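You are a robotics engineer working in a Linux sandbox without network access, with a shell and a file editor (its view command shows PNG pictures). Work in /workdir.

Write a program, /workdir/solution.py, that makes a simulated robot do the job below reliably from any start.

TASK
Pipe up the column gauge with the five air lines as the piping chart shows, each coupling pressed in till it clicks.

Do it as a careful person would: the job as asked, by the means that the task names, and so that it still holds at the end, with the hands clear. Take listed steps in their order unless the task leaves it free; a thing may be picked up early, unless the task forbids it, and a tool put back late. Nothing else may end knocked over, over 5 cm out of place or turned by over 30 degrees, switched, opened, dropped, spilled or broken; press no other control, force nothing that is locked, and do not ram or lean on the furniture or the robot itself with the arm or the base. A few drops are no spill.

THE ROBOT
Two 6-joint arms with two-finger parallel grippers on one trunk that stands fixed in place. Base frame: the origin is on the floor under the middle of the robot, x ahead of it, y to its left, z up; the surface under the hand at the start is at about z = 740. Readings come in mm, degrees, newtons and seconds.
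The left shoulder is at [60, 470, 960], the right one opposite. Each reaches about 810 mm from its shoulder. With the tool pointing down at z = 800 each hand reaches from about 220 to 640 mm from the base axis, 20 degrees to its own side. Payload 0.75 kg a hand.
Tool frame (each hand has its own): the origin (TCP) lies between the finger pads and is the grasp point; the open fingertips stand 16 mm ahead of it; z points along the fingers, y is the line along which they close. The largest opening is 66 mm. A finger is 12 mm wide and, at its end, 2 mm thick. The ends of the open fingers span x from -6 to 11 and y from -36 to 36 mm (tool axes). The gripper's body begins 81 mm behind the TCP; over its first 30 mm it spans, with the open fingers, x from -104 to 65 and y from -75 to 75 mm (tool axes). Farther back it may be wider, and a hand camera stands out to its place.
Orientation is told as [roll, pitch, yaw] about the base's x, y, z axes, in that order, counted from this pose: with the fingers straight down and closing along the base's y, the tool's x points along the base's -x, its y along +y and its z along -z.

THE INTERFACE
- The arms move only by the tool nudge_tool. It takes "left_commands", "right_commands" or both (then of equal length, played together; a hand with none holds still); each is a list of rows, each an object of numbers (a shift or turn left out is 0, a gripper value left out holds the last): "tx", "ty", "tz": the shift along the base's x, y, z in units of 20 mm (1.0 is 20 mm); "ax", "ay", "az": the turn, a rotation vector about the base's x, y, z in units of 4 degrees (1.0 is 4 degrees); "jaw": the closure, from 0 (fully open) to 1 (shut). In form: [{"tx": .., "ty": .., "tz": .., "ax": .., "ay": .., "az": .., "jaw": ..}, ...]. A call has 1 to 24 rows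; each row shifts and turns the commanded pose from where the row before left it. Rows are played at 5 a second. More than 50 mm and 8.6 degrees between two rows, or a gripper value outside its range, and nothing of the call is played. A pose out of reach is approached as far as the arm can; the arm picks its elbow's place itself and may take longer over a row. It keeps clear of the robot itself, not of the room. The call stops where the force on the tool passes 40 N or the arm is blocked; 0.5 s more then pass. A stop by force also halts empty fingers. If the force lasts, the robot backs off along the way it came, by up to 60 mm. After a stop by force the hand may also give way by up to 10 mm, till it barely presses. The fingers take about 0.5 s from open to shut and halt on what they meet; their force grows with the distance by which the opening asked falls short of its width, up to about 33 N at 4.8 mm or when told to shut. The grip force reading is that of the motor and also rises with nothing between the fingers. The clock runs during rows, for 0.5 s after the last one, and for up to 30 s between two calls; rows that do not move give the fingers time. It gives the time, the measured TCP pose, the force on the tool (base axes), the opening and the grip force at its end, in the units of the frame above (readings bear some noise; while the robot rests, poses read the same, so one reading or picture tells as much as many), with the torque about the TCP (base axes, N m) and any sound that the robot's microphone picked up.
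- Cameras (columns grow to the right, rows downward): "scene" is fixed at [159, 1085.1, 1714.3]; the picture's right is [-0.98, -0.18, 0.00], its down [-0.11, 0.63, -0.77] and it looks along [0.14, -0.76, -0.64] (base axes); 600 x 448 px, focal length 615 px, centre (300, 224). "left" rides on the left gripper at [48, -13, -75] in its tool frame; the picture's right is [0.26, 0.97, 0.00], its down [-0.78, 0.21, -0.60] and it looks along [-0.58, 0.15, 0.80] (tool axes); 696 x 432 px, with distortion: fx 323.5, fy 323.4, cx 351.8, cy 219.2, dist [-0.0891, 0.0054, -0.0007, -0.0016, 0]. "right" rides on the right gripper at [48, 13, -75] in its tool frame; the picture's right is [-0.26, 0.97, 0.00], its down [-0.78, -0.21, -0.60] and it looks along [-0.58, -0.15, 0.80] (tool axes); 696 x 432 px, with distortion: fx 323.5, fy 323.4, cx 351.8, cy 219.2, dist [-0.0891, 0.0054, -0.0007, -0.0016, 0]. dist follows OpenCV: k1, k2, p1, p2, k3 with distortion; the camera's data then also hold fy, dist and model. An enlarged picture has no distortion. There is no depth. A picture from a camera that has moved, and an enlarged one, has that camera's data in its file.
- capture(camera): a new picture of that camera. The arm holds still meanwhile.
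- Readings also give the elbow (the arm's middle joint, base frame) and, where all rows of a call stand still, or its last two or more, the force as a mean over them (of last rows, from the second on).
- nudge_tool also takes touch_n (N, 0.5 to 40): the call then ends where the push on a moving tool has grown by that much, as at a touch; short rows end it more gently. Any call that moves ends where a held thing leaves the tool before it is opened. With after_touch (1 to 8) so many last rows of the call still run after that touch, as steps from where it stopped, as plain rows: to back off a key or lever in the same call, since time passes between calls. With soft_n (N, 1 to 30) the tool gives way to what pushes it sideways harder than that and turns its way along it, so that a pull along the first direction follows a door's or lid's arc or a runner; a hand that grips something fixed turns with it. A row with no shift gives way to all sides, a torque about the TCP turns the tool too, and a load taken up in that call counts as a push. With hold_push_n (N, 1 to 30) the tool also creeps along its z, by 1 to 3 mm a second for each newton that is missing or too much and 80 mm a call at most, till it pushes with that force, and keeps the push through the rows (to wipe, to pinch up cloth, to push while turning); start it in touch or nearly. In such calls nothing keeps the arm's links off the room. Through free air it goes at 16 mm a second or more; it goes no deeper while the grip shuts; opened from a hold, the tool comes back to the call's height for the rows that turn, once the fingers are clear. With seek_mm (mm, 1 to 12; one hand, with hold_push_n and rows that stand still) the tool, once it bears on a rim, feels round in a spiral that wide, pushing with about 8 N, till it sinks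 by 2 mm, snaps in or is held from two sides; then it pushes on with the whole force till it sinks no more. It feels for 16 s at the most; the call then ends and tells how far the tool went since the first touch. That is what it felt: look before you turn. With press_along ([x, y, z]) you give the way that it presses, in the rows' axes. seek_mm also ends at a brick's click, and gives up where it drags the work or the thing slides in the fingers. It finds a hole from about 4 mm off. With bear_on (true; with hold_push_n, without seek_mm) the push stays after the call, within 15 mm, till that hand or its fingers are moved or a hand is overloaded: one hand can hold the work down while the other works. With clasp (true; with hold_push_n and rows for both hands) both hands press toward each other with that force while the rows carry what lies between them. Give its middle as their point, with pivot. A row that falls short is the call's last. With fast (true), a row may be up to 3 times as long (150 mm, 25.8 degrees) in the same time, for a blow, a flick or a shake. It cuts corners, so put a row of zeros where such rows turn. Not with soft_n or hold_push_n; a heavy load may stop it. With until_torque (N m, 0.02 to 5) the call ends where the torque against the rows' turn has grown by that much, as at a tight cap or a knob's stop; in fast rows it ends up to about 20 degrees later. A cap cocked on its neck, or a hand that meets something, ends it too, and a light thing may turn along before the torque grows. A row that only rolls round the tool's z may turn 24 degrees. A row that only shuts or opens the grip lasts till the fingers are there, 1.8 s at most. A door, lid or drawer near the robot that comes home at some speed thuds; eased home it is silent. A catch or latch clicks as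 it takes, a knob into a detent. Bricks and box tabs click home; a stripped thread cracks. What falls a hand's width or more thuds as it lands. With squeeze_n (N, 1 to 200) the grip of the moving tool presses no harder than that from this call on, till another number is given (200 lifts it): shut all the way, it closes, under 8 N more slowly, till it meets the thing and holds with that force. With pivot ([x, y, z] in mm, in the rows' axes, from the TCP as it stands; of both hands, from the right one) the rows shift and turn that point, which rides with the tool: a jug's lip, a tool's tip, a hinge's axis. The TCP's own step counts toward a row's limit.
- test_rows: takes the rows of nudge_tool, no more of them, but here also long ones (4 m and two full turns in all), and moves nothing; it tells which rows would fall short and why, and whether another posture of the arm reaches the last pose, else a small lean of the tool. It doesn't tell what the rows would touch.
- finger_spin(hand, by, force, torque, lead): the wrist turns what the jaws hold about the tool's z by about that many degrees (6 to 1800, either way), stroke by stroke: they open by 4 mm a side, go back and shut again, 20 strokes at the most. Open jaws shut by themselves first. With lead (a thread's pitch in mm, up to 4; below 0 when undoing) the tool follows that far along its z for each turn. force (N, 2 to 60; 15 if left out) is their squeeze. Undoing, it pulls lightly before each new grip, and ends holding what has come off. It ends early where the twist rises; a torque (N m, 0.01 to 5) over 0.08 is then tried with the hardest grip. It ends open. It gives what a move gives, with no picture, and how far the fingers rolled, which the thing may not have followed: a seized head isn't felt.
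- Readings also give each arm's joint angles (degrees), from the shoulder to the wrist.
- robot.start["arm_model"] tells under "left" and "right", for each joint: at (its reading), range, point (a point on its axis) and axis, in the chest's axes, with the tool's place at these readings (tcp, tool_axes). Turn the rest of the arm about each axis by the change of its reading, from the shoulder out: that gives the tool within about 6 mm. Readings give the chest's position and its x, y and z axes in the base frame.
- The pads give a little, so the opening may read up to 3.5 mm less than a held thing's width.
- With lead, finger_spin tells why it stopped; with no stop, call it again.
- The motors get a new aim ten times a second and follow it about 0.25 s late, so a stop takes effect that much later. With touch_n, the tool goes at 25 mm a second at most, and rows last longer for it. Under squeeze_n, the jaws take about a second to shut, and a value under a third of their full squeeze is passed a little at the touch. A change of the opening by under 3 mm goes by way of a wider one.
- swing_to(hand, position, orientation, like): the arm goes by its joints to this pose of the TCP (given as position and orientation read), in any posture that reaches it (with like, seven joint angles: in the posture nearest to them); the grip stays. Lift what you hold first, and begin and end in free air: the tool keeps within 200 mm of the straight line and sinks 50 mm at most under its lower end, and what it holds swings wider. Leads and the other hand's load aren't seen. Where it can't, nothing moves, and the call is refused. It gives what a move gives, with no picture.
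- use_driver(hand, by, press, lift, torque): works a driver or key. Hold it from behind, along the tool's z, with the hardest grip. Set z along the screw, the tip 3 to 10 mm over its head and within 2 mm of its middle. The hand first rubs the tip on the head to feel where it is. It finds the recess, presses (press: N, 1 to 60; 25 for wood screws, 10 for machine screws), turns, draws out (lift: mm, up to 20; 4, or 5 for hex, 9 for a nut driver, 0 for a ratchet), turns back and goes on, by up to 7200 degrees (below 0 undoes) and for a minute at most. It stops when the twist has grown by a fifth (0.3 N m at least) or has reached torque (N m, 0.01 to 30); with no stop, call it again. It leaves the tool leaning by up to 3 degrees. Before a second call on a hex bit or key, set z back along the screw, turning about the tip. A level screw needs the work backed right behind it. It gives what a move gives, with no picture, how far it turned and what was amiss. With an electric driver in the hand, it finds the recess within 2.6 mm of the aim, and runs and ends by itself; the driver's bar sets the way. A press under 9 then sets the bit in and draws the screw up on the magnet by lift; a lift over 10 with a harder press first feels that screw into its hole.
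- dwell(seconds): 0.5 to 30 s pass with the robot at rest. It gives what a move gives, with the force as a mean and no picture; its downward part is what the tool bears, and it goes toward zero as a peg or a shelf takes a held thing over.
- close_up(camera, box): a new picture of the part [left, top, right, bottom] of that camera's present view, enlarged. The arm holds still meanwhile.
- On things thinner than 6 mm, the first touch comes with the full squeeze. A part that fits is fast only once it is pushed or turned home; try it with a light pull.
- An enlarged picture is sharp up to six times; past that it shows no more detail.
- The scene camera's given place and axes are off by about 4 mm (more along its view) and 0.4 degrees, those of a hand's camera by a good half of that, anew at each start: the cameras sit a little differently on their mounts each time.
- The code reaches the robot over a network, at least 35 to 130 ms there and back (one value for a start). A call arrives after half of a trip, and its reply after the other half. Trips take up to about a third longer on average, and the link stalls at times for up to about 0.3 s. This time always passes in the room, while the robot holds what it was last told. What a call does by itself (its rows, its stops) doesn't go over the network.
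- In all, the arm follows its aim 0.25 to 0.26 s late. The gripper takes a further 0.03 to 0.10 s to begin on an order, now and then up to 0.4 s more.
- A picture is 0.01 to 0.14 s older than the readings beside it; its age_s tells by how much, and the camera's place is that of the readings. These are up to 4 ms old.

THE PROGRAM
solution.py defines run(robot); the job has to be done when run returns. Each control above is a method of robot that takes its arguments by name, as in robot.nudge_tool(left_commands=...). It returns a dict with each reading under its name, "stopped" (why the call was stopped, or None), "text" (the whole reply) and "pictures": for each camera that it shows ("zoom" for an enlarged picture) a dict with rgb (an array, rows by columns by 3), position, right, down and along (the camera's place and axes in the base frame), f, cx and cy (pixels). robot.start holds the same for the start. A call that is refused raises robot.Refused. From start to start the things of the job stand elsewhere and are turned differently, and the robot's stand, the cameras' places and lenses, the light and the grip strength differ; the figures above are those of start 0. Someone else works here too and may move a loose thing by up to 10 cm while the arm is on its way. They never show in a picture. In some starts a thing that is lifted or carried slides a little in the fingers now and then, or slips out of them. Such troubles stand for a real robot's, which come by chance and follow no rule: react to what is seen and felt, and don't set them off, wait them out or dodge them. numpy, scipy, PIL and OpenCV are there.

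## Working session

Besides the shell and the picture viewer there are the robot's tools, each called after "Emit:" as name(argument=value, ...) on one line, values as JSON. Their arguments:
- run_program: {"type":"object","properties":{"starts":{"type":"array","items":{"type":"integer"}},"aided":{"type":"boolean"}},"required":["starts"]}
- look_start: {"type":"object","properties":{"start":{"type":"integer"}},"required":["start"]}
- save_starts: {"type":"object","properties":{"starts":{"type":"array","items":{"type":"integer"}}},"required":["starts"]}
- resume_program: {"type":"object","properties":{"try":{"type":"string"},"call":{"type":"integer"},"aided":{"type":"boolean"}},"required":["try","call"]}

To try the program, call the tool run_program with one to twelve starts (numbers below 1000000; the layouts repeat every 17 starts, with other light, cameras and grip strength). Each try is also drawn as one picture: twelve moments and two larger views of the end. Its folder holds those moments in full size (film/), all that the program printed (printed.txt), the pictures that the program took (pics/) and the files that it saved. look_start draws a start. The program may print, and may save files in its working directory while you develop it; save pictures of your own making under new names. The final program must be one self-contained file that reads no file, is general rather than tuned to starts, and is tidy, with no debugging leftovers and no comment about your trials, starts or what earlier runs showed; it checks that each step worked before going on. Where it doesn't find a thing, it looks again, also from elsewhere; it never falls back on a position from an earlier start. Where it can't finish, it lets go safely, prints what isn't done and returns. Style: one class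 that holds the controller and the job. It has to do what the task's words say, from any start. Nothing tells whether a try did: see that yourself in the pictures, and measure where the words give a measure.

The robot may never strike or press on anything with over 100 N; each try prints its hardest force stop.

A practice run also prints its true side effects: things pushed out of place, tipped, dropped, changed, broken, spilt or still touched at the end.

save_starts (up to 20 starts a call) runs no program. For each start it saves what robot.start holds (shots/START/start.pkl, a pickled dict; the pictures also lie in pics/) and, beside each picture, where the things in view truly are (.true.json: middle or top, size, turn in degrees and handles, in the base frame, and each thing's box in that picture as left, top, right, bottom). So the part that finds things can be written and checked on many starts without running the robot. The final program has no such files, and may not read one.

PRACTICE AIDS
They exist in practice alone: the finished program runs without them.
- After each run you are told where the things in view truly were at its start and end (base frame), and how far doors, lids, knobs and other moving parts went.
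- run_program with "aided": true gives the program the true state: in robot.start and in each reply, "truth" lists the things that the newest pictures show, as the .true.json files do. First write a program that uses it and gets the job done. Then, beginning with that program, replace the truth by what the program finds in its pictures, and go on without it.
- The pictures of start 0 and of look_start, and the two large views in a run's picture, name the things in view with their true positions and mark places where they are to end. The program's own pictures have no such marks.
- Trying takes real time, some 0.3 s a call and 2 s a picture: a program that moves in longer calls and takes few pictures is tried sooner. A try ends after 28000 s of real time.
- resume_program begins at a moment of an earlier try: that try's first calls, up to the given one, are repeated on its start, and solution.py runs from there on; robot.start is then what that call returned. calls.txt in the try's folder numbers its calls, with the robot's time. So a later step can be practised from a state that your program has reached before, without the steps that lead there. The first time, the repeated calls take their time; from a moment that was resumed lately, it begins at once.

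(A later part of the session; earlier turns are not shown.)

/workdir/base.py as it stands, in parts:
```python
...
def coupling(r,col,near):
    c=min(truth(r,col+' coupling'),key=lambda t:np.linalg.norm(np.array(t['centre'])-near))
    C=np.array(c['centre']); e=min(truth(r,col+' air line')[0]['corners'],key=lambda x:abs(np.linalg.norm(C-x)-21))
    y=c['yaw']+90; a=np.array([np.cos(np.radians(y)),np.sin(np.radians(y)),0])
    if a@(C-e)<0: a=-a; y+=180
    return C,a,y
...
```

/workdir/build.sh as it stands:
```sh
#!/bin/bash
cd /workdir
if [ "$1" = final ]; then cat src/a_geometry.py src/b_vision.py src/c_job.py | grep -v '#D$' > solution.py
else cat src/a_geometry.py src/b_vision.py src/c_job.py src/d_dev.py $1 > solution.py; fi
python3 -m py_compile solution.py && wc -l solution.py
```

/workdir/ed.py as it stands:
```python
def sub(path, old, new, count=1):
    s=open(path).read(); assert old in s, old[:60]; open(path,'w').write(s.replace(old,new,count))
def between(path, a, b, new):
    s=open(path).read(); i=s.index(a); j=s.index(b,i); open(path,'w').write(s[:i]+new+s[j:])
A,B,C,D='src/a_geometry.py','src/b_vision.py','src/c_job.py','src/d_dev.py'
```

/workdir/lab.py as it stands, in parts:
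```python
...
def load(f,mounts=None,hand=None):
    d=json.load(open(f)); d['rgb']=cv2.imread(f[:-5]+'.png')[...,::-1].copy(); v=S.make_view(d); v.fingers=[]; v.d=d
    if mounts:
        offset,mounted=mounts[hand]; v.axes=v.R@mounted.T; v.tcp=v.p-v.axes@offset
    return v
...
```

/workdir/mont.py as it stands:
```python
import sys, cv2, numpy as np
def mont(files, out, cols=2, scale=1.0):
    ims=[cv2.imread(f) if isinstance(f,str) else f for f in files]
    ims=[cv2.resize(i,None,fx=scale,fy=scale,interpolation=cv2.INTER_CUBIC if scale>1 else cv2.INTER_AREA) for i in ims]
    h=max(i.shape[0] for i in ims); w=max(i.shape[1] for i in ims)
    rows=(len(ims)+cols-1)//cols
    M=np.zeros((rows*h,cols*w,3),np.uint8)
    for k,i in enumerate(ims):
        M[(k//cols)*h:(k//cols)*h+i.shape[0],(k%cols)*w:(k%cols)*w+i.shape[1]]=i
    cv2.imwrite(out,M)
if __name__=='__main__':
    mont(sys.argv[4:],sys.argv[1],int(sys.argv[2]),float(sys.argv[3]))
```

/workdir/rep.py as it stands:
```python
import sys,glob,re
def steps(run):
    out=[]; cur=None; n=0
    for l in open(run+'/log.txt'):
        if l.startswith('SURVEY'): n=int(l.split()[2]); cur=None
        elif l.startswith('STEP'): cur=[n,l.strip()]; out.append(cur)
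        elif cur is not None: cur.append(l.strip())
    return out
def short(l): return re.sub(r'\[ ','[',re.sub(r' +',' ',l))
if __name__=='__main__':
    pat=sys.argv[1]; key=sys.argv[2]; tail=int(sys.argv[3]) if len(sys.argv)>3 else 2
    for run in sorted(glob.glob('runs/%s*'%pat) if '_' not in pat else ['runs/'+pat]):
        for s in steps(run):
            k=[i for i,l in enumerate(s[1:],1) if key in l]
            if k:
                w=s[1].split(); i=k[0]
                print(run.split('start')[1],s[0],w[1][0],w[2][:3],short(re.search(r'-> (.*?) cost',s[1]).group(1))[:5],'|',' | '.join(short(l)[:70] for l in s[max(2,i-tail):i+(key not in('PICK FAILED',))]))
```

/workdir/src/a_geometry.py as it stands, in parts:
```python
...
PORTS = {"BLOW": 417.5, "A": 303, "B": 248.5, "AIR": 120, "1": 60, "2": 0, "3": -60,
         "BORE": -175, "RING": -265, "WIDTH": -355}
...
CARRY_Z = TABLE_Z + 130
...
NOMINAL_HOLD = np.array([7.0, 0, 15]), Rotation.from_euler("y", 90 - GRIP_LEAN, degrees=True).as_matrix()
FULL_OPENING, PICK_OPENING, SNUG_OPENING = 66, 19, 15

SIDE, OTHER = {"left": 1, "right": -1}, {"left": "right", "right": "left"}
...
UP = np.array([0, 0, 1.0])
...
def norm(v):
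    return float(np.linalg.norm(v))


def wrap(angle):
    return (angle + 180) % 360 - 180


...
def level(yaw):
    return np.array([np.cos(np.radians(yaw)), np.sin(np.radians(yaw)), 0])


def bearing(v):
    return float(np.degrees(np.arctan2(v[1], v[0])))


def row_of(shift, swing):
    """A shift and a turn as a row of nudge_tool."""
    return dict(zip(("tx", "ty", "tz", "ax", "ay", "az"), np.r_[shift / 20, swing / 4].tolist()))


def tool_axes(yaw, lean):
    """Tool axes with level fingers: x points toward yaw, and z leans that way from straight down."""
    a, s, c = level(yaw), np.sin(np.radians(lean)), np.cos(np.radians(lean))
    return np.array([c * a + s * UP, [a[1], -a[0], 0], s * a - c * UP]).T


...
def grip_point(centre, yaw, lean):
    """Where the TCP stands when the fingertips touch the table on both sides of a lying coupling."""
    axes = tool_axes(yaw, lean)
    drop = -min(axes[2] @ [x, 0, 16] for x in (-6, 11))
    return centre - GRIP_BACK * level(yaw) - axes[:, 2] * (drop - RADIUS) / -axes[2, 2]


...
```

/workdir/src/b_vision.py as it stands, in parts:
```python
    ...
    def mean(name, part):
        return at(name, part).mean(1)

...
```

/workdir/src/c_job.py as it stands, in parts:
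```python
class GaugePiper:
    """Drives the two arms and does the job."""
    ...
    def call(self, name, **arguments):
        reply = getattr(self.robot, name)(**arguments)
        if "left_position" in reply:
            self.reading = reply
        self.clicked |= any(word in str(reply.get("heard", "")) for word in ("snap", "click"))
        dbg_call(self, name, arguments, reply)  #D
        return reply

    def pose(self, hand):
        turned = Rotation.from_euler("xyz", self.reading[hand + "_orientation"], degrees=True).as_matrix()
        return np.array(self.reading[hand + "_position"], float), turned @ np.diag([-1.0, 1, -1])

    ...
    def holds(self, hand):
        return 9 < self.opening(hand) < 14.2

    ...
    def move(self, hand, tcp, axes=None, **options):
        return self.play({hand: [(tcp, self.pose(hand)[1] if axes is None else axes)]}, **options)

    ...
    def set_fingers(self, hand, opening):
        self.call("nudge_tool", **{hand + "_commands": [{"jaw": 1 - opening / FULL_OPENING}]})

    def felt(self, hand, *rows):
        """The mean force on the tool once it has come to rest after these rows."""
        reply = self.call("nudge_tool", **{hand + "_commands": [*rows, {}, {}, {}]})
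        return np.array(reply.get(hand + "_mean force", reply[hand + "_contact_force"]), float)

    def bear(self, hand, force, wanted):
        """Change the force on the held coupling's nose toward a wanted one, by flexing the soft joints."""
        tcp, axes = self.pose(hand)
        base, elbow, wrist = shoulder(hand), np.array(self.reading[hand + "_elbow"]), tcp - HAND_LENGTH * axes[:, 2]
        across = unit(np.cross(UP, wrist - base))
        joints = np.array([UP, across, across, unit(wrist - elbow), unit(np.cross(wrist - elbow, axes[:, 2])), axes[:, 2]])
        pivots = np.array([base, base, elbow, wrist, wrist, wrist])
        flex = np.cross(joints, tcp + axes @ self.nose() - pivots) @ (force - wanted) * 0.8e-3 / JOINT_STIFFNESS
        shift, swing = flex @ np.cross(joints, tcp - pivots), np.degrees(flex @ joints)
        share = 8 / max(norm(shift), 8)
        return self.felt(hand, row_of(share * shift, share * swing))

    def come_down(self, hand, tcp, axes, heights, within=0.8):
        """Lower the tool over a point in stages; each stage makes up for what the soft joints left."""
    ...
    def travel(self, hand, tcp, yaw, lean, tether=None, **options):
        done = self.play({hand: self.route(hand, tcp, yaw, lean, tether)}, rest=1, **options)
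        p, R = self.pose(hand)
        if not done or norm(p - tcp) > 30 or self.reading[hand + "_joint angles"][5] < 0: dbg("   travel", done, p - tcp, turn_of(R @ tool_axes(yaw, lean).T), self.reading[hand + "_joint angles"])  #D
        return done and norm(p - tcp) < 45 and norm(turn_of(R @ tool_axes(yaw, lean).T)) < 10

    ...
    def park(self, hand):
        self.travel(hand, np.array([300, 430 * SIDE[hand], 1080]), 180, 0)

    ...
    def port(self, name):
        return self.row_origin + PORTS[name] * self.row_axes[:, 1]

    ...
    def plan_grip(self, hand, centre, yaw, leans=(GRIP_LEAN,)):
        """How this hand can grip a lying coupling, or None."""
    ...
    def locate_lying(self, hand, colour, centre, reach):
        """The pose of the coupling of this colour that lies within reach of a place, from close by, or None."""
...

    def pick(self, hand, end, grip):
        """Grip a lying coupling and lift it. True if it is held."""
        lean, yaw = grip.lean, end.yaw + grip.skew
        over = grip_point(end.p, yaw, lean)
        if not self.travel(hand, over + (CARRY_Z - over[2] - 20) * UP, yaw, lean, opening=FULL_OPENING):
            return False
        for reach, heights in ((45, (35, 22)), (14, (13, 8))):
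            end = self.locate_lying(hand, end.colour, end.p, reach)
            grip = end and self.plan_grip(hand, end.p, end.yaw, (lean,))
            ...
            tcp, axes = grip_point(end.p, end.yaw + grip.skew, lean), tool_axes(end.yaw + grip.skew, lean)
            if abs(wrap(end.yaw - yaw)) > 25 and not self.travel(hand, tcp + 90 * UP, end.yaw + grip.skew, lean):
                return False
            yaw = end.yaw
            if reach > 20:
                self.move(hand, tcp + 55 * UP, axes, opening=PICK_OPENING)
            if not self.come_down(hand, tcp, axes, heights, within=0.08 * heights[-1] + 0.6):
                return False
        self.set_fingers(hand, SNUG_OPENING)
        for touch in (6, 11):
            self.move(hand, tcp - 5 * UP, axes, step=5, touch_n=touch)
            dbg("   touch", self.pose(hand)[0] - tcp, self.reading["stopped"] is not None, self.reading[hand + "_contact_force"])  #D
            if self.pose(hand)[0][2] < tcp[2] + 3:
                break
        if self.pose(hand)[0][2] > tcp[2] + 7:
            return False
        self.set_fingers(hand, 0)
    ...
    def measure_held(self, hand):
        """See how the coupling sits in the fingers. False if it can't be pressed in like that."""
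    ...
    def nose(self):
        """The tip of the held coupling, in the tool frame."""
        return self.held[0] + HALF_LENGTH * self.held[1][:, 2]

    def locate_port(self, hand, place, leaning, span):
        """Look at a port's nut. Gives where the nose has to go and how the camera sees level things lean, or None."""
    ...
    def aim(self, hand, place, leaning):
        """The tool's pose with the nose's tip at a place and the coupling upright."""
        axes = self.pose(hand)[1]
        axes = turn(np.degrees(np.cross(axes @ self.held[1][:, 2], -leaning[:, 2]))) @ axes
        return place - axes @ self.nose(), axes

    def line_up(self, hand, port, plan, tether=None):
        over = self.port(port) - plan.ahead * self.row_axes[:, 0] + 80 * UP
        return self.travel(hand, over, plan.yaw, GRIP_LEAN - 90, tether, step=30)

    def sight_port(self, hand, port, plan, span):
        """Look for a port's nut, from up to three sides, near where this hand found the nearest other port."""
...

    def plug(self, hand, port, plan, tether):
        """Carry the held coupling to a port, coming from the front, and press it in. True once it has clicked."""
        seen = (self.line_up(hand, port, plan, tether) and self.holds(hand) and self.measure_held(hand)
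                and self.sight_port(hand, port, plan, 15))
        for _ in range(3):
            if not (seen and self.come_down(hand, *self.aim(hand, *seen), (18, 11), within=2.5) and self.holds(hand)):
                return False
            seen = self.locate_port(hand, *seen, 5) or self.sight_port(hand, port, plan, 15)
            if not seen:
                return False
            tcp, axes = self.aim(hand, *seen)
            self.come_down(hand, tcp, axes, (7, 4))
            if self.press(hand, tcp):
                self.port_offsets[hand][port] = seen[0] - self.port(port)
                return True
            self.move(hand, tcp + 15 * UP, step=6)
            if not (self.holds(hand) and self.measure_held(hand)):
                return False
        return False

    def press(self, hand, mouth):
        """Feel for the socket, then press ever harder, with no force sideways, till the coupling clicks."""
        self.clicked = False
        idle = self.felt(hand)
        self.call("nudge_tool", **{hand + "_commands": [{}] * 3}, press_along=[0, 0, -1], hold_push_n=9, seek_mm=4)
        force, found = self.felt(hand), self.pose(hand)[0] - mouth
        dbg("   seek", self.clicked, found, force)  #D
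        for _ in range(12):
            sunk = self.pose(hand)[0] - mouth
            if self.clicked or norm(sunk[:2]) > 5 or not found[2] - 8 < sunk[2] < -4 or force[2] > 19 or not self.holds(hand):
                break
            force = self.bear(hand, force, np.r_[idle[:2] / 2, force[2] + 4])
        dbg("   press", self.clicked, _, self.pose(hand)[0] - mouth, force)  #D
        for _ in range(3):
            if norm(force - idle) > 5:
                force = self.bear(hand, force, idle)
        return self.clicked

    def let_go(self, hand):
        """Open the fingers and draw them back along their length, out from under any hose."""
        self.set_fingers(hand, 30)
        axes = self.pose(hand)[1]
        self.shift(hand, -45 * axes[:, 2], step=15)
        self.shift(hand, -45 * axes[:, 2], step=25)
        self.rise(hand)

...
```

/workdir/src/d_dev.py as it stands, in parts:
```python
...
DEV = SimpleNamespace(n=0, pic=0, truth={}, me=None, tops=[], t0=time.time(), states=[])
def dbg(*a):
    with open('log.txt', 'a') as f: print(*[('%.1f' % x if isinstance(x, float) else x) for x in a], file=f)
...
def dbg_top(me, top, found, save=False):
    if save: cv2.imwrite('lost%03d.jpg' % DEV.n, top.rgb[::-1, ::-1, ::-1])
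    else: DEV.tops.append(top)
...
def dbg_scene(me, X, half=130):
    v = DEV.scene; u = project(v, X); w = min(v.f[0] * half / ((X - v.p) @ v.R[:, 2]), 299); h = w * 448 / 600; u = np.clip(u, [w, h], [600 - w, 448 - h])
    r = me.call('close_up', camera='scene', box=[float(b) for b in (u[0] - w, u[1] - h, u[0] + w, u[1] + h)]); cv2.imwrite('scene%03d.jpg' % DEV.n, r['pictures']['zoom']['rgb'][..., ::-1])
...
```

View /workdir/v/m.jpg

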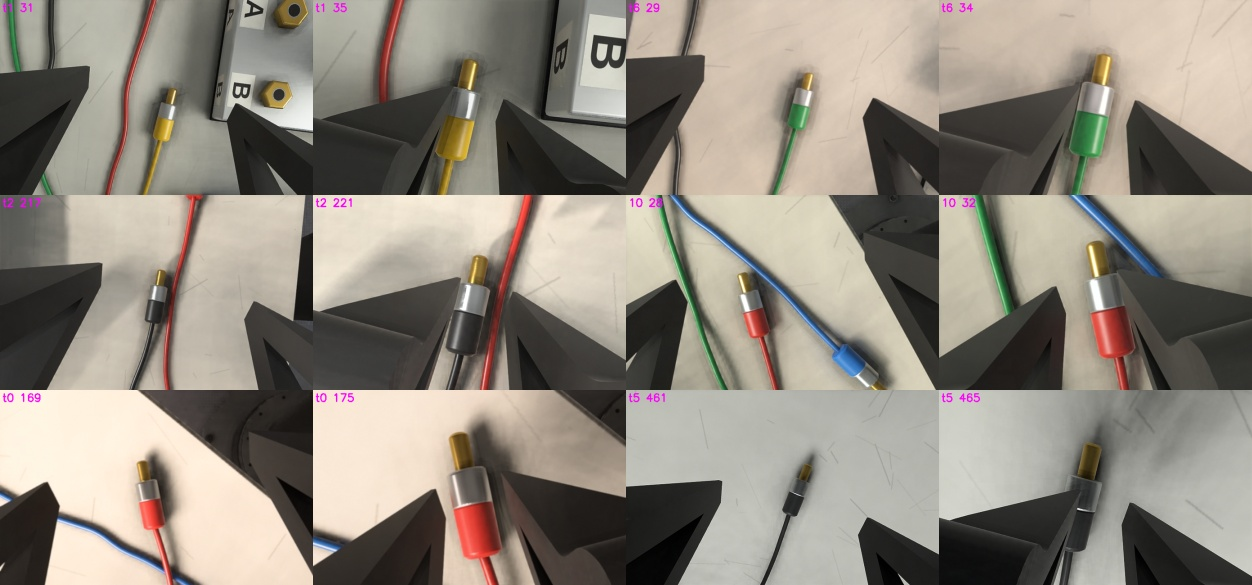

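```bash
cd /workdir && cat > st.py <<'E'
import sys; from rep import *
run=sys.argv[1]
for s in steps('runs/'+run):
    if str(s[0]) in sys.argv[2:]:
        print(run[-2:],s[0],short(s[1])[5:110]); print('   ',' | '.join(short(l)[:100] for l in s[2:] if not l.startswith(('down miss','lying')) or '-a' in sys.argv))
E
python3 rep.py 018 "PLUG FAILED" 0 | cut -c1-60; python3 st.py 018_start4 $(python3 rep.py 018_start4 "PLUG FAILED" 0 | awk '{print $2}'); for s in 5 7 9 11; do python3 st.py 018_start$s $(python3 rep.py 018_start$s "PLUG FAILED" 0 | awk '{print $2}'); done
```

```text
11 27 l yel 1 | PLUG FAILED 0.0
11 71 l red 2 | PLUG FAILED 0.1
11 379 r gre 3 | PLUG FAILED 0.0
4 608 r yel RING | PLUG FAILED 12.7
5 265 l gre 3 | PLUG FAILED 13.0
7 94 l red 2 | PLUG FAILED 12.7
9 46 r yel RING | PLUG FAILED 0.0
9 149 r red BORE | PLUG FAILED 12.3
t4 608 right yellow [434.4 -254.7] -> RING cost 0.8 rank 0 lean 33 skew 0 az -10.7 ahead 130 drag None
    touch [0.8 0.5 -1.7] False [0.9, 0.5, 1.6] | width 12.7 | held 0.74 [6.2 -2.1 15.3] [0.6 58.8 -0.3] | nut 0.22 [-6.6 -0.8 3. ] [2.1 0.3 -5.3] | nut 0.78 [-2.2 -1.3 0.1] [1.9 -0.6 -9.7] | port off [17.5 -8.9 -2.4] [1.1 2.4 0.5] | drift 0.83 [0.2 0. -0.7] [0.1 -0.7 -0. ] | nut 0.81 [-1.3 -2.3 0.3] [2.1 -0.5 -7.7] | seek False [-13. 26.2 -10.4] [-0.1 -0. 0.4] | press False 0 [-13. 26.2 -10.4] [-0.1 -0. 0.4] | held 0.79 [5.6 -1.8 11.9] [1.2 71.6 -0.7] | drift 0.80 [0. 0. 0.1] [-0.1 0.4 -0. ] | nut 0.53 [-0.3 1.1 2.4] [2.7 -2.6 -5.1] | nut 0.41 [6.4 -2.6 2. ] [3.9 4.5 -1.6] | nut 0.70 [0.5 -1.2 2.1] [2.4 -1.5 -3.3] | port off [17.2 -12.3 -0.8] [0.7 -1. 2.1] | seek False [-0.8 1.2 -7.5] [-2.9 -1.5 1.5] | press False 8 [-0.4 1.1 -10.7] [-0.1 -0.5 22.6] | held 0.47 [4.3 -1.8 12. ] [2.4 53.4 -1.3] | PLUG FAILED 12.7 | STOP call 670 stopped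 in row 3 (right hand): the held thing left the tool; the commanded pose is now
t5 265 left green [409.8 157. ] -> 3 cost 23.7 rank 0 lean 33 skew 0 az -39.8 ahead 130 drag [374.7 210.7]
    touch [-1.2 1.7 -0.6] True [-0.2, -0.7, 2.3] | width 13.0 | held 0.79 [6. 0.8 14.9] [-0.3 61.1 0.2] | nut 0.89 [-4.4 0.1 -7.7] [2.8 -4.8 -4.7] | port off [-21. -17.8 -2.3] [-6.3 0.9 -9.7] | drift 0.77 [0.8 -0.2 -1.4] [-0.1 3.6 0. ] | nut 0.82 [0.3 0.6 2.2] [2.8 -3.9 -6.3] | seek False [1.7 -1.1 -3.3] [-1.3 1.9 9.7] | press False 0 [1.7 -1.1 -3.3] [-1.3 1.9 9.7] | held 0.76 [4.7 0.6 11.7] [-0.6 81.8 0.4] | PLUG FAILED 13.0
t7 94 left red [425. 299.7] -> 2 cost 0.3 rank 40 lean 33 skew 0 az 0.1 ahead 130 drag None
    touch [-3.9 1.3 -5.4] False [-2.4, 1.2, 1.5] | width 12.7 | held 0.74 [9. 1.2 10.2] [0.1 58.1 -0.1] | nut 0.69 [5.1 -2.6 3.9] [-1.3 -2.5 -2.7] | port off [-12.4 -13.2 6.2] [3.6 -0.4 2.6] | drift 0.79 [-0.2 0.1 0.4] [0.2 0.2 -0. ] | nut 0.67 [3.8 -0.8 -2.5] [-1.4 -3.4 -3.5] | seek False [1.7 -0.3 0.3] [0.7 1.1 8.2] | press False 0 [1.7 -0.3 0.3] [0.7 1.1 8.2] | held 0.60 [8.4 1.4 10.7] [-0.5 57.3 0.3] | drift 0.77 [0.1 -0. -0.1] [0.3 0.5 -0. ] | nut 0.62 [1.1 -0.7 0.1] [-1.2 -3.2 -3.2] | seek False [-0.6 1.8 0. ] [2.9 -4.4 8.5] | press False 0 [-0.6 1.8 0. ] [2.9 -4.4 8.5] | held 0.65 [7.7 1.6 11.6] [-0.6 56.3 0.3] | drift 0.75 [0.3 -0.1 -0.5] [0.5 0.4 -0. ] | nut 0.65 [1.1 0.3 -0.1] [-1.4 -3.5 -3. ] | seek False [2. 0.6 0.3] [1.3 -2.2 9.6] | press False 0 [2. 0.6 0.3] [1.3 -2.2 9.6] | held 0.73 [7.5 1.6 11.9] [-0.5 57.6 0.3] | PLUG FAILED 12.7
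t9 46 right yellow [446. -319.5] -> RING cost 19.3 rank 32 lean 33 skew 0 az -20.7 ahead 130 drag [393.3 -527.6
    touch [-2.4 -1. -4.3] False [-1.0, -0.6, 1.3] | width 12.6 | held 0.72 [6.3 1.3 11.5] [-0.8 55.7 0.5] | nut 0.78 [0.2 3.8 2.9] [2.5 -1.5 -0.4] | port off [-4.6 7.9 -2.2] [-0.2 2.7 1.5] | drift 0.80 [-0.4 -0.3 1.1] [-0.7 2.6 0. ] | nut 0.79 [2.2 -0.1 0.6] [2.2 -0.6 -8. ] | seek False [-2.2 0.6 -9.1] [-0.5 0.1 0.9] | press False 9 [-4.9 1.4 -20.7] [2.9 0.2 13.9] | STOP call 89 stopped in row 6 (right hand): the held thing left the tool; the commanded pose is now  | PLUG FAILED 0.0
t9 149 right red [348. -315.9] -> BORE cost 0.5 rank 8 lean 33 skew 0 az -5.7 ahead 130 drag None
    touch [2.3 1.4 -1. ] False [0.2, 1.0, 1.1] | width 12.5 | held 0.65 [8.2 1.2 15.4] [-0.1 58.5 0.1] | nut 0.82 [0.1 1.5 0.5] [1.5 0.1 0.8] | port off [-3.9 5.2 -3.3] [0.5 -0. 0.3] | drift 0.69 [0.2 0.1 -0.4] [-0.1 -0.1 0. ] | nut 0.87 [-0.4 0.7 0.7] [1.6 0.3 2.1] | seek False [5.9 -0.1 -7.7] [3. 0.8 7.4] | press False 0 [5.9 -0.1 -7.7] [3. 0.8 7.4] | held 0.77 [3.1 1.2 9.5] [0.9 68.9 -0.7] | drift 0.71 [0. 0.1 0. ] [0.4 -0.7 -0. ] | nut 0.84 [0.5 -0. -1.3] [1.7 0.6 3.9] | seek False [-3.8 -0.2 -12.7] [0.4 0.2 -0.6] | press False 6 [-3.2 -0.1 -14.2] [-1.6 -0.7 19.4] | held 0.38 [-0.1 0.4 17.5] [1.1 27.3 -0.4] | PLUG FAILED 12.3
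11 27 left yellow [437.9 270.4] -> 1 cost 18.4 rank 24 lean 33 skew 0 az -9.1 ahead 130 drag None
    touch [1.3 -1.2 -2.5] False [0.1, 0.1, 1.6] | width 12.7 | held 0.80 [10.1 -1.7 14.5] [-0.4 55.4 0.2] | nut 0.98 [-5.5 -4. -2.1] [-2. 1.5 3.8] | port off [5.7 10.9 -4.9] [-4.6 -4.5 -1.2] | drift 0.82 [-0.7 0.3 1.5] [-0.2 -0.2 0. ] | nut 1.00 [0.2 -1.2 0.6] [-2. 1.6 4. ] | seek False [5.7 -0.1 -15.6] [-3.5 3.1 1.2] | press False 0 [5.7 -0.1 -15.6] [-3.5 3.1 1.2] | held 0.74 [7. -1.7 12.8] [1.4 48.7 -0.7] | STOP call 56 stopped in row 2 (left hand): the held thing left the tool; the commanded pose is now t | PLUG FAILED 0.0
11 71 left red [348.4 162.7] -> 2 cost 6.9 rank 48 lean 33 skew 0 az -24.1 ahead 130 drag None
    touch [0.2 0.2 -2.7] False [-3.1, 4.6, 5.2] | width 13.0 | held 0.91 [9.2 -1.5 14. ] [-0.6 55. 0.3] | nut 0.81 [-2.6 -4.3 -1. ] [-1.7 1.6 4.4] | port off [7.9 10. -4.1] [-2.4 -5.4 -0.4] | drift 0.85 [-0.4 0.1 0.6] [-0.2 -0.9 0. ] | nut 0.85 [-0.8 -0.8 0.4] [-1.9 1.8 3.4] | seek False [4.7 -1.4 -6. ] [-0.6 1.3 0.1] | press False 7 [2.8 -0.6 -14.4] [0.6 -1.4 14.2] | held 0.54 [1.8 -1.4 17.3] [1.2 49.7 -0.5] | STOP call 118 stopped in row 3 (left hand): the held thing left the tool; the commanded pose is now  | PLUG FAILED 0.1
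11 379 right green [422.6 80.3] -> 3 cost 46.0 rank 0 lean 33 skew 6 az 0.9 ahead 130 drag None
    touch [0.2 -0.6 1.1] False [-1.0, -1.7, 1.1] | width 12.8 | held 0.66 [6.5 -2.1 18.3] [-1.1 55.2 0.5] | nut 0.81 [-1.2 -0.8 3. ] [-1.2 -1.4 1. ] | port off [-3.7 6.6 -2. ] [-1.9 -0.2 2.7] | drift 0.63 [-0.2 -0.1 0.3] [-0.2 -0.5 0. ] | nut 0.53 [2.8 -1. -0. ] [-0.3 -1.6 2.2] | nut 0.89 [-0.8 -0.6 3. ] [-0.9 -1.3 1.6] | port off [-2.6 6.1 -2.1] [-0.9 -0.8 2.6] | seek False [1.3 0.2 -16.4] [9.8 3.5 3. ] | press False 9 [2. -0.5 -19.2] [-0.1 -0.7 20.7] | STOP call 424 stopped in row 6 (right hand): the held thing left the tool; the commanded pose is now | PLUG FAILED 0.0
```

```bash
cd /workdir && cat > fp.py <<'E'
import sys,glob,cv2
from mont import mont
# fp.py cols scale run:first:last ...
ims=[]
for a in sys.argv[3:]:
    run,lo,hi=a.split(':')
    fs=[f for p in ('fit','scene','lost') for f in glob.glob('runs/%s/%s*.jpg'%(run.replace('s','_start'),p))]
    num=lambda f:int(''.join(c for c in f.split('/')[-1] if c.isdigit()))
    for f in sorted(fs,key=num):
        if int(lo)<=num(f)<=int(hi):
            im=cv2.resize(cv2.imread(f),(696,432)); cv2.putText(im,'%s %d'%(run,num(f)),(300,425),0,1,(255,0,255),2); ims.append(im)
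print(len(ims)); mont(ims,'v/m.jpg',int(sys.argv[1]),float(sys.argv[2]))
E
python3 fp.py 5 0.4 018s11:42:58 018s4:622:640 018s5:280:300 018s7:110:122 018s9:165:200; grep -h "grip\|grasp" runs/018_start11/calls.txt | head -3; sed -n 44,56p runs/018_start11/calls.txt | cut -c1-200
```

```text
23
44 62.2 s close_up
45 63.6 s nudge_tool
46 64.4 s nudge_tool
47 64.5 s close_up
48 65.5 s nudge_tool
49 66.3 s nudge_tool
50 67.5 s nudge_tool
51 82.0 s nudge_tool
52 83.2 s nudge_tool
53 85.0 s nudge_tool
54 85.1 s close_up
55 87.0 s nudge_tool
56 88.4 s nudge_tool
```

View /workdir/v/m.jpg

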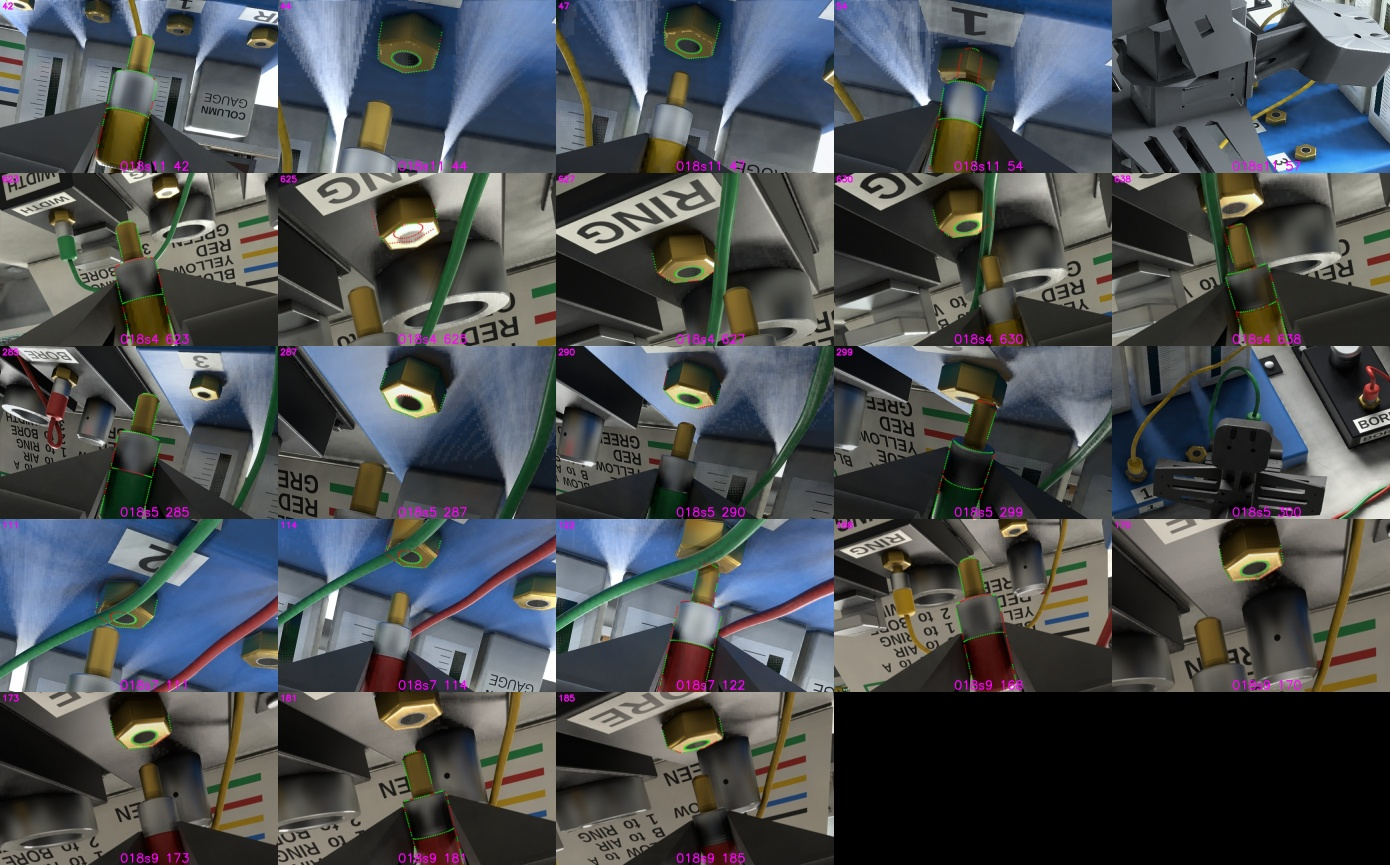

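```bash
cd /workdir && python3 - <<'E'
from rep import *
import numpy as np, collections
np.set_printoptions(precision=1,suppress=True,linewidth=220)
res=collections.defaultdict(list); fin=collections.defaultdict(list)
for run in sorted(glob.glob('runs/018*'),key=lambda r:int(r.split('start')[1])):
    out=[]
    for s in steps(run):
        hand=s[1].split()[1]; seq=[]
        for l in s[2:]:
            if l.startswith('seek'): sk=l
            if l.startswith('press'):
                v=[np.array(x.split(),float) for x in re.findall(r'\[([^\]]*)\]',l)]; k=[np.array(x.split(),float) for x in re.findall(r'\[([^\]]*)\]',sk)]
                ok='True' in l; seq.append(('S' if 'True' in sk else '%.0f'%v[1][2]) if ok else 'x(%.0f,%.0f,%.0f)'%tuple(k[0]))
                if ok: fin[hand].append(np.r_[v[0],k[0]])
        if seq: out.append('>'.join(seq))
    print(run.split('start')[1],' '.join(out))
for h,v in fin.items(): print(h,len(v),np.mean(v,0),np.std(v,0))
E
grep -h "port off" runs/018*/log.txt | sed 's/.*\] \[//; s/\]//' | awk '{x+=$1*$1;y+=$2*$2;z+=$3*$3;n++; if($1*$1+$2*$2>100)b++} END{print n,sqrt(x/n),sqrt(y/n),sqrt(z/n),b}'; for r in runs/018*; do sed -n '1,/SURVEY/p' $r/log.txt | grep "ALIGN\|port off" | sed 's/namespace.*//; s/\] \[.*/]/; s/port off//; s/ALIGN//' | tr -s ' \n' ' '; echo; done
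```

```text
0 S S S 16 11 S S S
1 S 15
2 14 S 10 S S 12
3 S S S 12 12 S 11 S 13
4 S S 13 S S S S S x(-1,-0,-2)>S x(-13,26,-10)>x(-1,1,-8)
5 S 14 14 x(2,-1,-3) S 18 S S S
6 S
7 11 x(2,-0,0)>x(-1,2,0)>x(2,1,0) S 11 x(-1,-1,-10)>12 S 12
8 12 10 S S S S 12 11 S 10
9 x(-2,1,-9) S x(6,-0,-8)>x(-4,-0,-13) 15 13 S 13 13
10 11
11 x(6,-0,-16) x(5,-1,-6) S 13 x(1,0,-16)
left 36 [ -0.4  -0.2 -13.4  -0.2  -0.3 -11.7] [1.2 0.9 1.5 1.4 0.8 2.3]
right 32 [ -0.4  -0.  -13.7  -0.2   0.1 -11.8] [1.3 0.7 1.2 1.4 0.7 2.8]
103 5.24018 6.47699 3.87485 20
 left BLOW [ 5. 14.6 -5.1] right BORE [ 3.3 -1.6 -4. ] 
 left BLOW [-17.4 -18. -10.6] right BORE [-18.4 3. -5.4] 
 left BLOW [-9.6 16.1 -9.6] right BORE [11.6 25.4 2.7] 
 left BLOW [10.3 15.3 -3.7] right BORE [-1.8 6.9 -4.7] 
 left BLOW [-11.7 3. -8.6] right BORE [ -2.4 -5.8 -14.1] 
 left BLOW [ 4.2 12.8 -3.3] right BORE [ 0.1 7.8 -4.2] 
 left BLOW [ 6.5 18.7 0.1] right BORE [ 16. -12.2 -4.7] 
 left BLOW [ -6.2 -18.3 0.8] right BORE [-6.7 5.7 0.6] 
 left BLOW [ 12.2 -10.8 1.5] right BORE [-2.4 12.3 0.5] 
 left BLOW [ -2.7 -14.5 0.7] right BORE [ -3.4 -10.9 -7.8] 
 left BLOW [ 5.2 -9.6 0.4] right BORE [-2.3 7.7 -1.3] 
 left BLOW [ 2.2 -11.8 3.2] right BORE [-4.4 5.2 -3.6] 
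```

```bash
cd /workdir && python3 - <<'E'
from rep import *
import numpy as np, collections, pickle
rows=np.load('v/rows.npy'); import solution as S
for run in sorted(glob.glob('runs/018*'),key=lambda r:int(r.split('start')[1])):
    i=int(run.split('start')[1]); st=pickle.load(open(sorted(glob.glob(run+'/state*.pkl'))[-1],'rb'))
    true=np.r_[np.round(rows[i,:2],-1),782]; out=[]
    for h in ('left','right'):
        o=st['port_offsets'][h]
        out.append(h[0].upper()+' '+' '.join('%s(%.0f,%.0f)'%(p,*(o[p]+st['row_origin']+S.PORTS[p]*st['row_axes'][:,1]-true-[0,S.PORTS[p],0])[:2]) for p in S.PORTS if p in o))
    print(i,'row err (%.0f,%.0f) yaw %.1f'%(*(st['row_origin']-true)[:2],S.bearing(st['row_axes'][:,0])),*out)
E
```

```text
0 row err (-6,2) yaw 0.2 L BLOW(-1,15) A(4,14) B(1,13) AIR(2,9) 1(1,7) 2(2,6) R BORE(4,-1) WIDTH(3,-1)
1 row err (11,-2) yaw 0.0 L BLOW(-7,-20) 2(-4,-25) R BORE(-7,1) RING(-8,1)
2 row err (0,-0) yaw -0.4 L BLOW(-9,3) 1(-7,-1) 2(-6,-2) 3(-5,-3) R BORE(-2,-6) RING(-5,-7) WIDTH(-6,-5)
3 row err (-2,1) yaw -0.5 L BLOW(6,14) A(4,16) B(5,16) R AIR(-8,10) 1(-6,11) 2(-7,11) 3(-4,11) BORE(-4,11) RING(-3,11) WIDTH(-1,11)
4 row err (-4,-1) yaw -0.7 L BLOW(7,16) A(10,16) B(10,15) AIR(12,15) 1(10,14) 2(9,14) 3(12,13) R BORE(10,-13) WIDTH(9,-13)
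5 row err (10,1) yaw 0.2 L BLOW(3,-17) A(-0,-18) B(-1,-16) AIR(-4,-18) 1(-4,-17) 3(-10,-16) R 2(2,5) BORE(4,6) RING(4,8)
6 row err (-4,-0) yaw 0.3 L BLOW(7,-11) R BORE(-8,12)
7 row err (2,2) yaw 0.1 L BLOW(-2,-13) 1(-10,-13) 3(-13,-10) R AIR(3,-0) BORE(-1,-8) RING(-3,-7) WIDTH(-3,-7)
8 row err (3,2) yaw 0.1 L BLOW(6,-7) A(2,-9) B(2,-10) AIR(-1,-9) 3(-4,-7) R 1(-3,7) 2(-2,8) BORE(0,9) RING(1,10) WIDTH(2,9)
9 row err (-1,1) yaw -0.7 L BLOW(6,-11) A(5,-8) R AIR(-10,7) 1(-10,7) 2(-10,7) 3(-8,7) BORE(-8,6) WIDTH(-4,9)
10 row err (-2,-3) yaw 0.2 L BLOW(-13,13) 1(-6,-1) R BORE(11,23)
11 row err (-3,0) yaw 0.9 L BLOW(1,16) A(3,16) R BORE(-2,7)
```

```bash
cd /workdir && python3 - <<'E'
from rep import *
import numpy as np
for run in sorted(glob.glob('runs/018*'),key=lambda r:int(r.split('start')[1])):
    C=[l.split() for l in open(run+'/calls.txt')]; C=[(int(c[0]),float(c[1]),c[3]) for c in C if c[0].isdigit()]
    t={c[0]:c[1] for c in C}; kind={c[0]:c[2] for c in C}
    fs=sorted(int(f[-7:-4]) for f in glob.glob(run+'/fit*.jpg'))
    out=[]
    # seek = longest call within 10 calls after a close look that is followed by 1.1 s calls
    for n in t:
        if n-1 in t and n+1 in t and n-2 in t and 1.0<t[n-1]-t[n-2]<1.45 and 1.0<t[n+1]-t[n]<1.45 and t[n]-t[n-1]>1.7 and kind[n]=='nudge_tool' and any(n-9<=f<n-2 for f in fs): out.append('%.0f'%(t[n]-t[n-1]))
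    print(run.split('start')[1],' '.join(out))
E
```

```text
0 13 11 12 10 15 12 10 12
1 16 7
2 16 14 17 15 12 14
3 11 11 12 12 5 12 6 10 6
4 13 13 6 12 15 14 13 11 17 15 14 3
5 12 3 13 18 13 9 12 12 11
6 11
7 10 18 17 17 12 3 18 18 13 11
8 6 6 17 13 12 15 3 4 12 5
9 6 11 17 17 6 18 12 3 11
10 5
11 14 5 16 4 18 2
```

```bash
cd /workdir && python3 - <<'E'
from ed import *
sub(A,"FULL_OPENING, PICK_OPENING, SNUG_OPENING = 66, 19, 15\n",'''FINGER_CORNER = np.array([11.0, 0, 16])          # the lowest point of the fingers while they press
FULL_OPENING, LOOK_OPENING, PICK_OPENING, SNUG_OPENING, HOSE_OPENING = 66, 36, 19, 15, 6.5
''')
between(C,"    def pick(self","        self.set_fingers(hand, SNUG",'''    def hover(self, hand, end, grip):
        """Bring the open fingers close over a lying coupling. Gives the tool's pose for gripping it, or None."""
        for _ in range(3):
            over = grip_point(end.p, end.yaw + grip.skew, grip.lean)
            if not self.travel(hand, np.r_[over[:2], CARRY_Z - 20], end.yaw + grip.skew, grip.lean, opening=FULL_OPENING):
                return None
            planned, end = end, self.locate_lying(hand, end.colour, end.p, 45)
            if end and norm((end.p - planned.p)[:2]) < 35 and abs(wrap(end.yaw - planned.yaw)) < 20:
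                break
            grip = end and self.plan_grip(hand, end.p, end.yaw, (grip.lean,))
            if not grip:
                return None
        tcp, axes = grip_point(end.p, end.yaw + grip.skew, grip.lean), tool_axes(end.yaw + grip.skew, grip.lean)
        self.move(hand, tcp + 55 * UP, axes, opening=LOOK_OPENING)
        end = self.come_down(hand, tcp, axes, (35, 22), within=2.5) and self.locate_lying(hand, end.colour, end.p, 14)
        return end and (grip_point(end.p, end.yaw + grip.skew, grip.lean), tool_axes(end.yaw + grip.skew, grip.lean))

    def pick(self, hand, end, grip):
        """Grip a lying coupling, sliding the fingers down close beside it, and lift it. True if it is held."""
        goal = self.hover(hand, end, grip)
        if not goal:
            return False
        tcp, axes = goal
        self.move(hand, tcp + 18 * UP, axes, opening=PICK_OPENING, rest=1)
        if not self.come_down(hand, tcp, axes, (13, 8), within=1.2):
            return False
''')
sub(C,'''    def bear(self, hand, force, wanted):
        """Change the force on the held coupling's nose toward a wanted one, by flexing the soft joints."""''','''    def bear(self, hand, point, force, wanted):
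        """Change the force on a point of the tool toward a wanted one, by flexing the soft joints."""''')
sub(C,"tcp + axes @ self.nose() - pivots","tcp + axes @ point - pivots")
between(C,"    def plug(self","    def let_go",'''    def plug(self, hand, port, plan, tether):
        """Carry the held coupling to a port, coming from the front, and press it in. True once it has clicked."""
        seen = (self.line_up(hand, port, plan, tether) and self.holds(hand) and self.measure_held(hand)
                and self.sight_port(hand, port, plan, 15))
        for sweep in (None, None, ((18, 15), (-28, 15)), ((-15, 22), (-15, -22))):
            if seen and sweep:
                self.sweep(hand, *seen, sweep)
            if not (seen and self.come_down(hand, *self.aim(hand, *seen), (18, 11), within=2.5) and self.holds(hand)):
                return False
            seen = self.locate_port(hand, *seen, 5) or self.sight_port(hand, port, plan, 15)
            if not seen:
                return False
            mouth, axes = self.aim(hand, *seen)
            collar = mouth + (axes @ (self.nose() - FINGER_CORNER)) @ seen[1] + 34 * UP - 2 * level(plan.yaw)
            self.clicked = False
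            self.insert(hand, mouth, axes)
            if not self.clicked and self.in_socket(hand, seen[0]):
                self.push_home(hand, collar, axes)
            if self.clicked:
                self.port_offsets[hand][port] = seen[0] - self.port(port)
                return True
            self.move(hand, mouth + 15 * UP, step=6)
            if not (self.holds(hand) and self.measure_held(hand)):
                return False
        return False

    def sweep(self, hand, place, leaning, stroke):
        """Draw the nose past the nut, to push off a hose that may lie on it."""
        start, stop = (place + self.row_axes[:, :2] @ offset for offset in stroke)
        for goal in (start + 16 * UP, start + 5 * UP, start - UP, stop - UP, stop + 18 * UP):
            self.move(hand, *self.aim(hand, goal, leaning), step=10)
        dbg("   swept", stroke)  #D

    def insert(self, hand, mouth, axes):
        """Lower the nose into the socket in small steps, feeling round for it if need be, and press it in."""
        def sunk():
            return mouth[2] - self.pose(hand)[0][2]

        self.come_down(hand, mouth, axes, (7, 4))
        force = idle = self.felt(hand)
        for _ in range(10):
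            if self.clicked or sunk() > 5.5 or force[2] > idle[2] + 7:
                break
            aside = (mouth - self.pose(hand)[0]) * [1, 1, 0] * (sunk() < 0)
            force = self.felt(hand, row_of(aside - 2 * UP, 0 * UP))
            dbg("      in", self.pose(hand)[0] - mouth, force - idle)  #D
        if sunk() < 4.5 and not self.clicked:
            self.call("nudge_tool", **{hand + "_commands": [{}] * 3}, press_along=[0, 0, -1], hold_push_n=9, seek_mm=4)
            force = self.felt(hand)
            dbg("   seek", self.clicked, self.pose(hand)[0] - mouth, force)  #D
        self.press(hand, self.nose(), force, idle, GRIP_PUSH if sunk() > 4.5 else 0, 16 - sunk())

    def press(self, hand, point, force, idle, hardest, deepest):
        """Press down ever harder, with no force sideways, till it clicks; then ease off."""
        start = self.pose(hand)[0]
        for _ in range(16):
            went = self.pose(hand)[0] - start
            if self.clicked or force[2] > hardest or -went[2] > deepest or norm(went[:2]) > 5:
                break
            force = self.bear(hand, point, force, np.r_[idle[:2] / 2, force[2] + 4])
            dbg("      pr", self.pose(hand)[0] - start, force)  #D
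        dbg("   press", self.clicked, _, self.pose(hand)[0] - start, force)  #D
        for _ in range(3):
            if norm(force - idle) > 5:
                force = self.bear(hand, point, force, idle)

    def in_socket(self, hand, place):
        self.measure_held(hand)
        tcp, axes = self.pose(hand)
        tip = tcp + axes @ self.nose() - place
        dbg("   socket", tip)  #D
        return norm(tip[:2]) < 7 and tip[2] < -3.5

    def push_home(self, hand, collar, axes):
        """Push on the back of the collar, with a finger on each side of the hose; this can't slide as a grip does."""
        for hardest in (26, 32):
            self.set_fingers(hand, 22)
            self.move(hand, collar + 12 * UP, axes, step=10)
            self.come_down(hand, collar, axes, (7,))
            self.set_fingers(hand, HOSE_OPENING)
            dbg_scene(self, collar, 70)  #D
            self.come_down(hand, collar, axes, (3,))
            force = idle = self.felt(hand)
            while force[2] < idle[2] + 5 and self.pose(hand)[0][2] > collar[2] - 5 and not (self.clicked or self.reading["stopped"]):
                force = self.felt(hand, row_of((collar - self.pose(hand)[0]) * [0.5, 0.5, 0] - 2.5 * UP, 0 * UP))
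            dbg("   top", self.pose(hand)[0] - collar, force)  #D
            self.press(hand, FINGER_CORNER, force, idle, hardest, 10)
            if self.clicked:
                return

''')
sub(A,"FULL_OPENING, LOOK","GRIP_PUSH = 16                                   # N; beyond this a coupling slides in the grip\nFULL_OPENING, LOOK")
sub(D,"cv2.imwrite('lost%03d.jpg' % DEV.n, top.rgb[::-1, ::-1, ::-1])","cv2.imwrite('lost%03d.jpg' % DEV.n, top.rgb[::-1, ::-1, ::-1].astype(np.uint8))")
E
cat > x/e4.py <<'E'

GRIP_PUSH = 0
_co = GaugePiper.carry_out
def co(self, step):
    _co(self, step)
    if len(self.seated) + len(self.missed_ports) >= 4 or len(self.missed_grips) > 5: self.park(step.hand); raise KeyboardInterrupt
GaugePiper.carry_out = co
_run = run
def run(robot):
    try: _run(robot)
    except KeyboardInterrupt: pass
E
./build.sh x/e4.py; python3 st.py 018_start6 134 203 -a;  python3 st.py 018_start5 113 500 -a; python3 st.py 018_start7 336 -a; python3 fp.py 4 0.45 018s6:134:150 018s6:203:215 018s5:500:520 018s7:336:350
```

```text
1321 solution.py
t6 134 right green [428. -153.8] -> 3 cost 54.6 rank 0 lean 33 skew 6 az 5.3 ahead 130 drag [343.4 -421.2]
    lying 0.87 fit 0.87 [9.2 -2.2 0. ] [-0.4 1.3 7.1] 2.2 clear 13.0 | down miss [0.9 -0.2 1.3] 0 | lying 0.86 fit 0.95 [-1.4 0.6 0. ] [0.4 0.7 0.7] 2.7 clear 30.0 | down miss [0.3 0.4 -1. ] 0 | touch [1.7 1.2 0.2] False [1.5, 1.8, 2.6] | width 9.2 | STOP call 147 stopped in row 3 (right hand): the held thing left the tool; the commanded pose is now | PICK FAILED
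t6 203 right yellow [443.8 -282. ] -> RING cost 12.0 rank 24 lean 33 skew 0 az -9.7 ahead 130 drag [378.1 -341.1
    lying 0.79 fit 0.81 [4.2 -2.4 0. ] [-1.1 2.1 9.1] 3.0 clear 8.5 | down miss [1.2 -0.1 -0. ] 0 | lying 0.88 fit 0.93 [-0.2 0.7 0. ] [-0.3 0.6 -0.9] 2.0 clear 30.0 | down miss [0.3 0.2 1.3] 0 | touch [0.6 -0.1 -4.8] False [-1.9, -1.6, 1.4] | width 12.7 | STOP call 216 stopped in row 8 (right hand): the held thing left the tool; the commanded pose is now | PICK FAILED
t5 113 left green [443.6 330.5] -> 3 cost 13.0 rank 40 lean 33 skew 0 az -39.8 ahead 130 drag None
    lying 0.91 fit 0.97 [-1.7 -1.9 0. ] [-0.3 -0.6 4.4] -3.5 clear 8.0 | down miss [0.9 -1.4 -0.6] 0 | lying 0.42 fit 0.98 [-0.4 -3.9 0. ] [-0.7 -1.8 -0.6] -3.8 clear 30.0 | down miss [-0. -0.4 -0.6] 0 | touch [0. -0.9 -1.8] True [-1.6, -0.4, 2.3] | width 12.8 | PICK FAILED
t5 500 right blue [305.6 -364.4] -> (array([410.7, -69.1]), -68) cost 82.5 rank 0.0 lean 0 skew 0
    lying 0.84 fit 0.95 [-14.8 -6.8 0. ] [1. 0.7 -1.1] 1.8 clear 7.2 | down miss [0.7 -0.3 -0.1] 0 | lying 0.39 fit 0.60 [-1.8 3.1 0. ] [1.2 6.4 -8.6] 4.8 clear 30.0 | STOP call 511 stopped in row 1 (right hand): the force on the tool passed its limit at 45 N (the rea | down miss [0.3 2.1 -1.9] 3 | touch [0.5 -2.2 9.7] True [-2.7, 0.4, 6.3] | touch [0.5 -2.1 9.7] True [-0.4, 0.5, 5.4] | PICK FAILED
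t7 336 left black [372. 517.] -> A cost 25.4 rank 32 lean 33 skew 0 az 5.1 ahead 130 drag None
    lying 0.83 fit 0.91 [0.9 -4.1 0. ] [0.6 2.7 1. ] 0.3 clear 30.0 | down miss [1.8 -1.1 0.4] 0 | lying 0.39 fit 0.58 [-4.6 -3.1 0. ] [2.8 1.5 -14.9] 7.4 clear 30.0 | STOP call 348 stopped in row 1 (left hand): the force on the tool passed its limit at 43 N (the read | down miss [-0.2 -0.9 -4.6] 3 | touch [1.5 0.5 12.8] True [-0.4, 0.0, 6.5] | touch [1.5 0.7 13.1] True [0.9, 0.1, 3.2] | PICK FAILED
8
```

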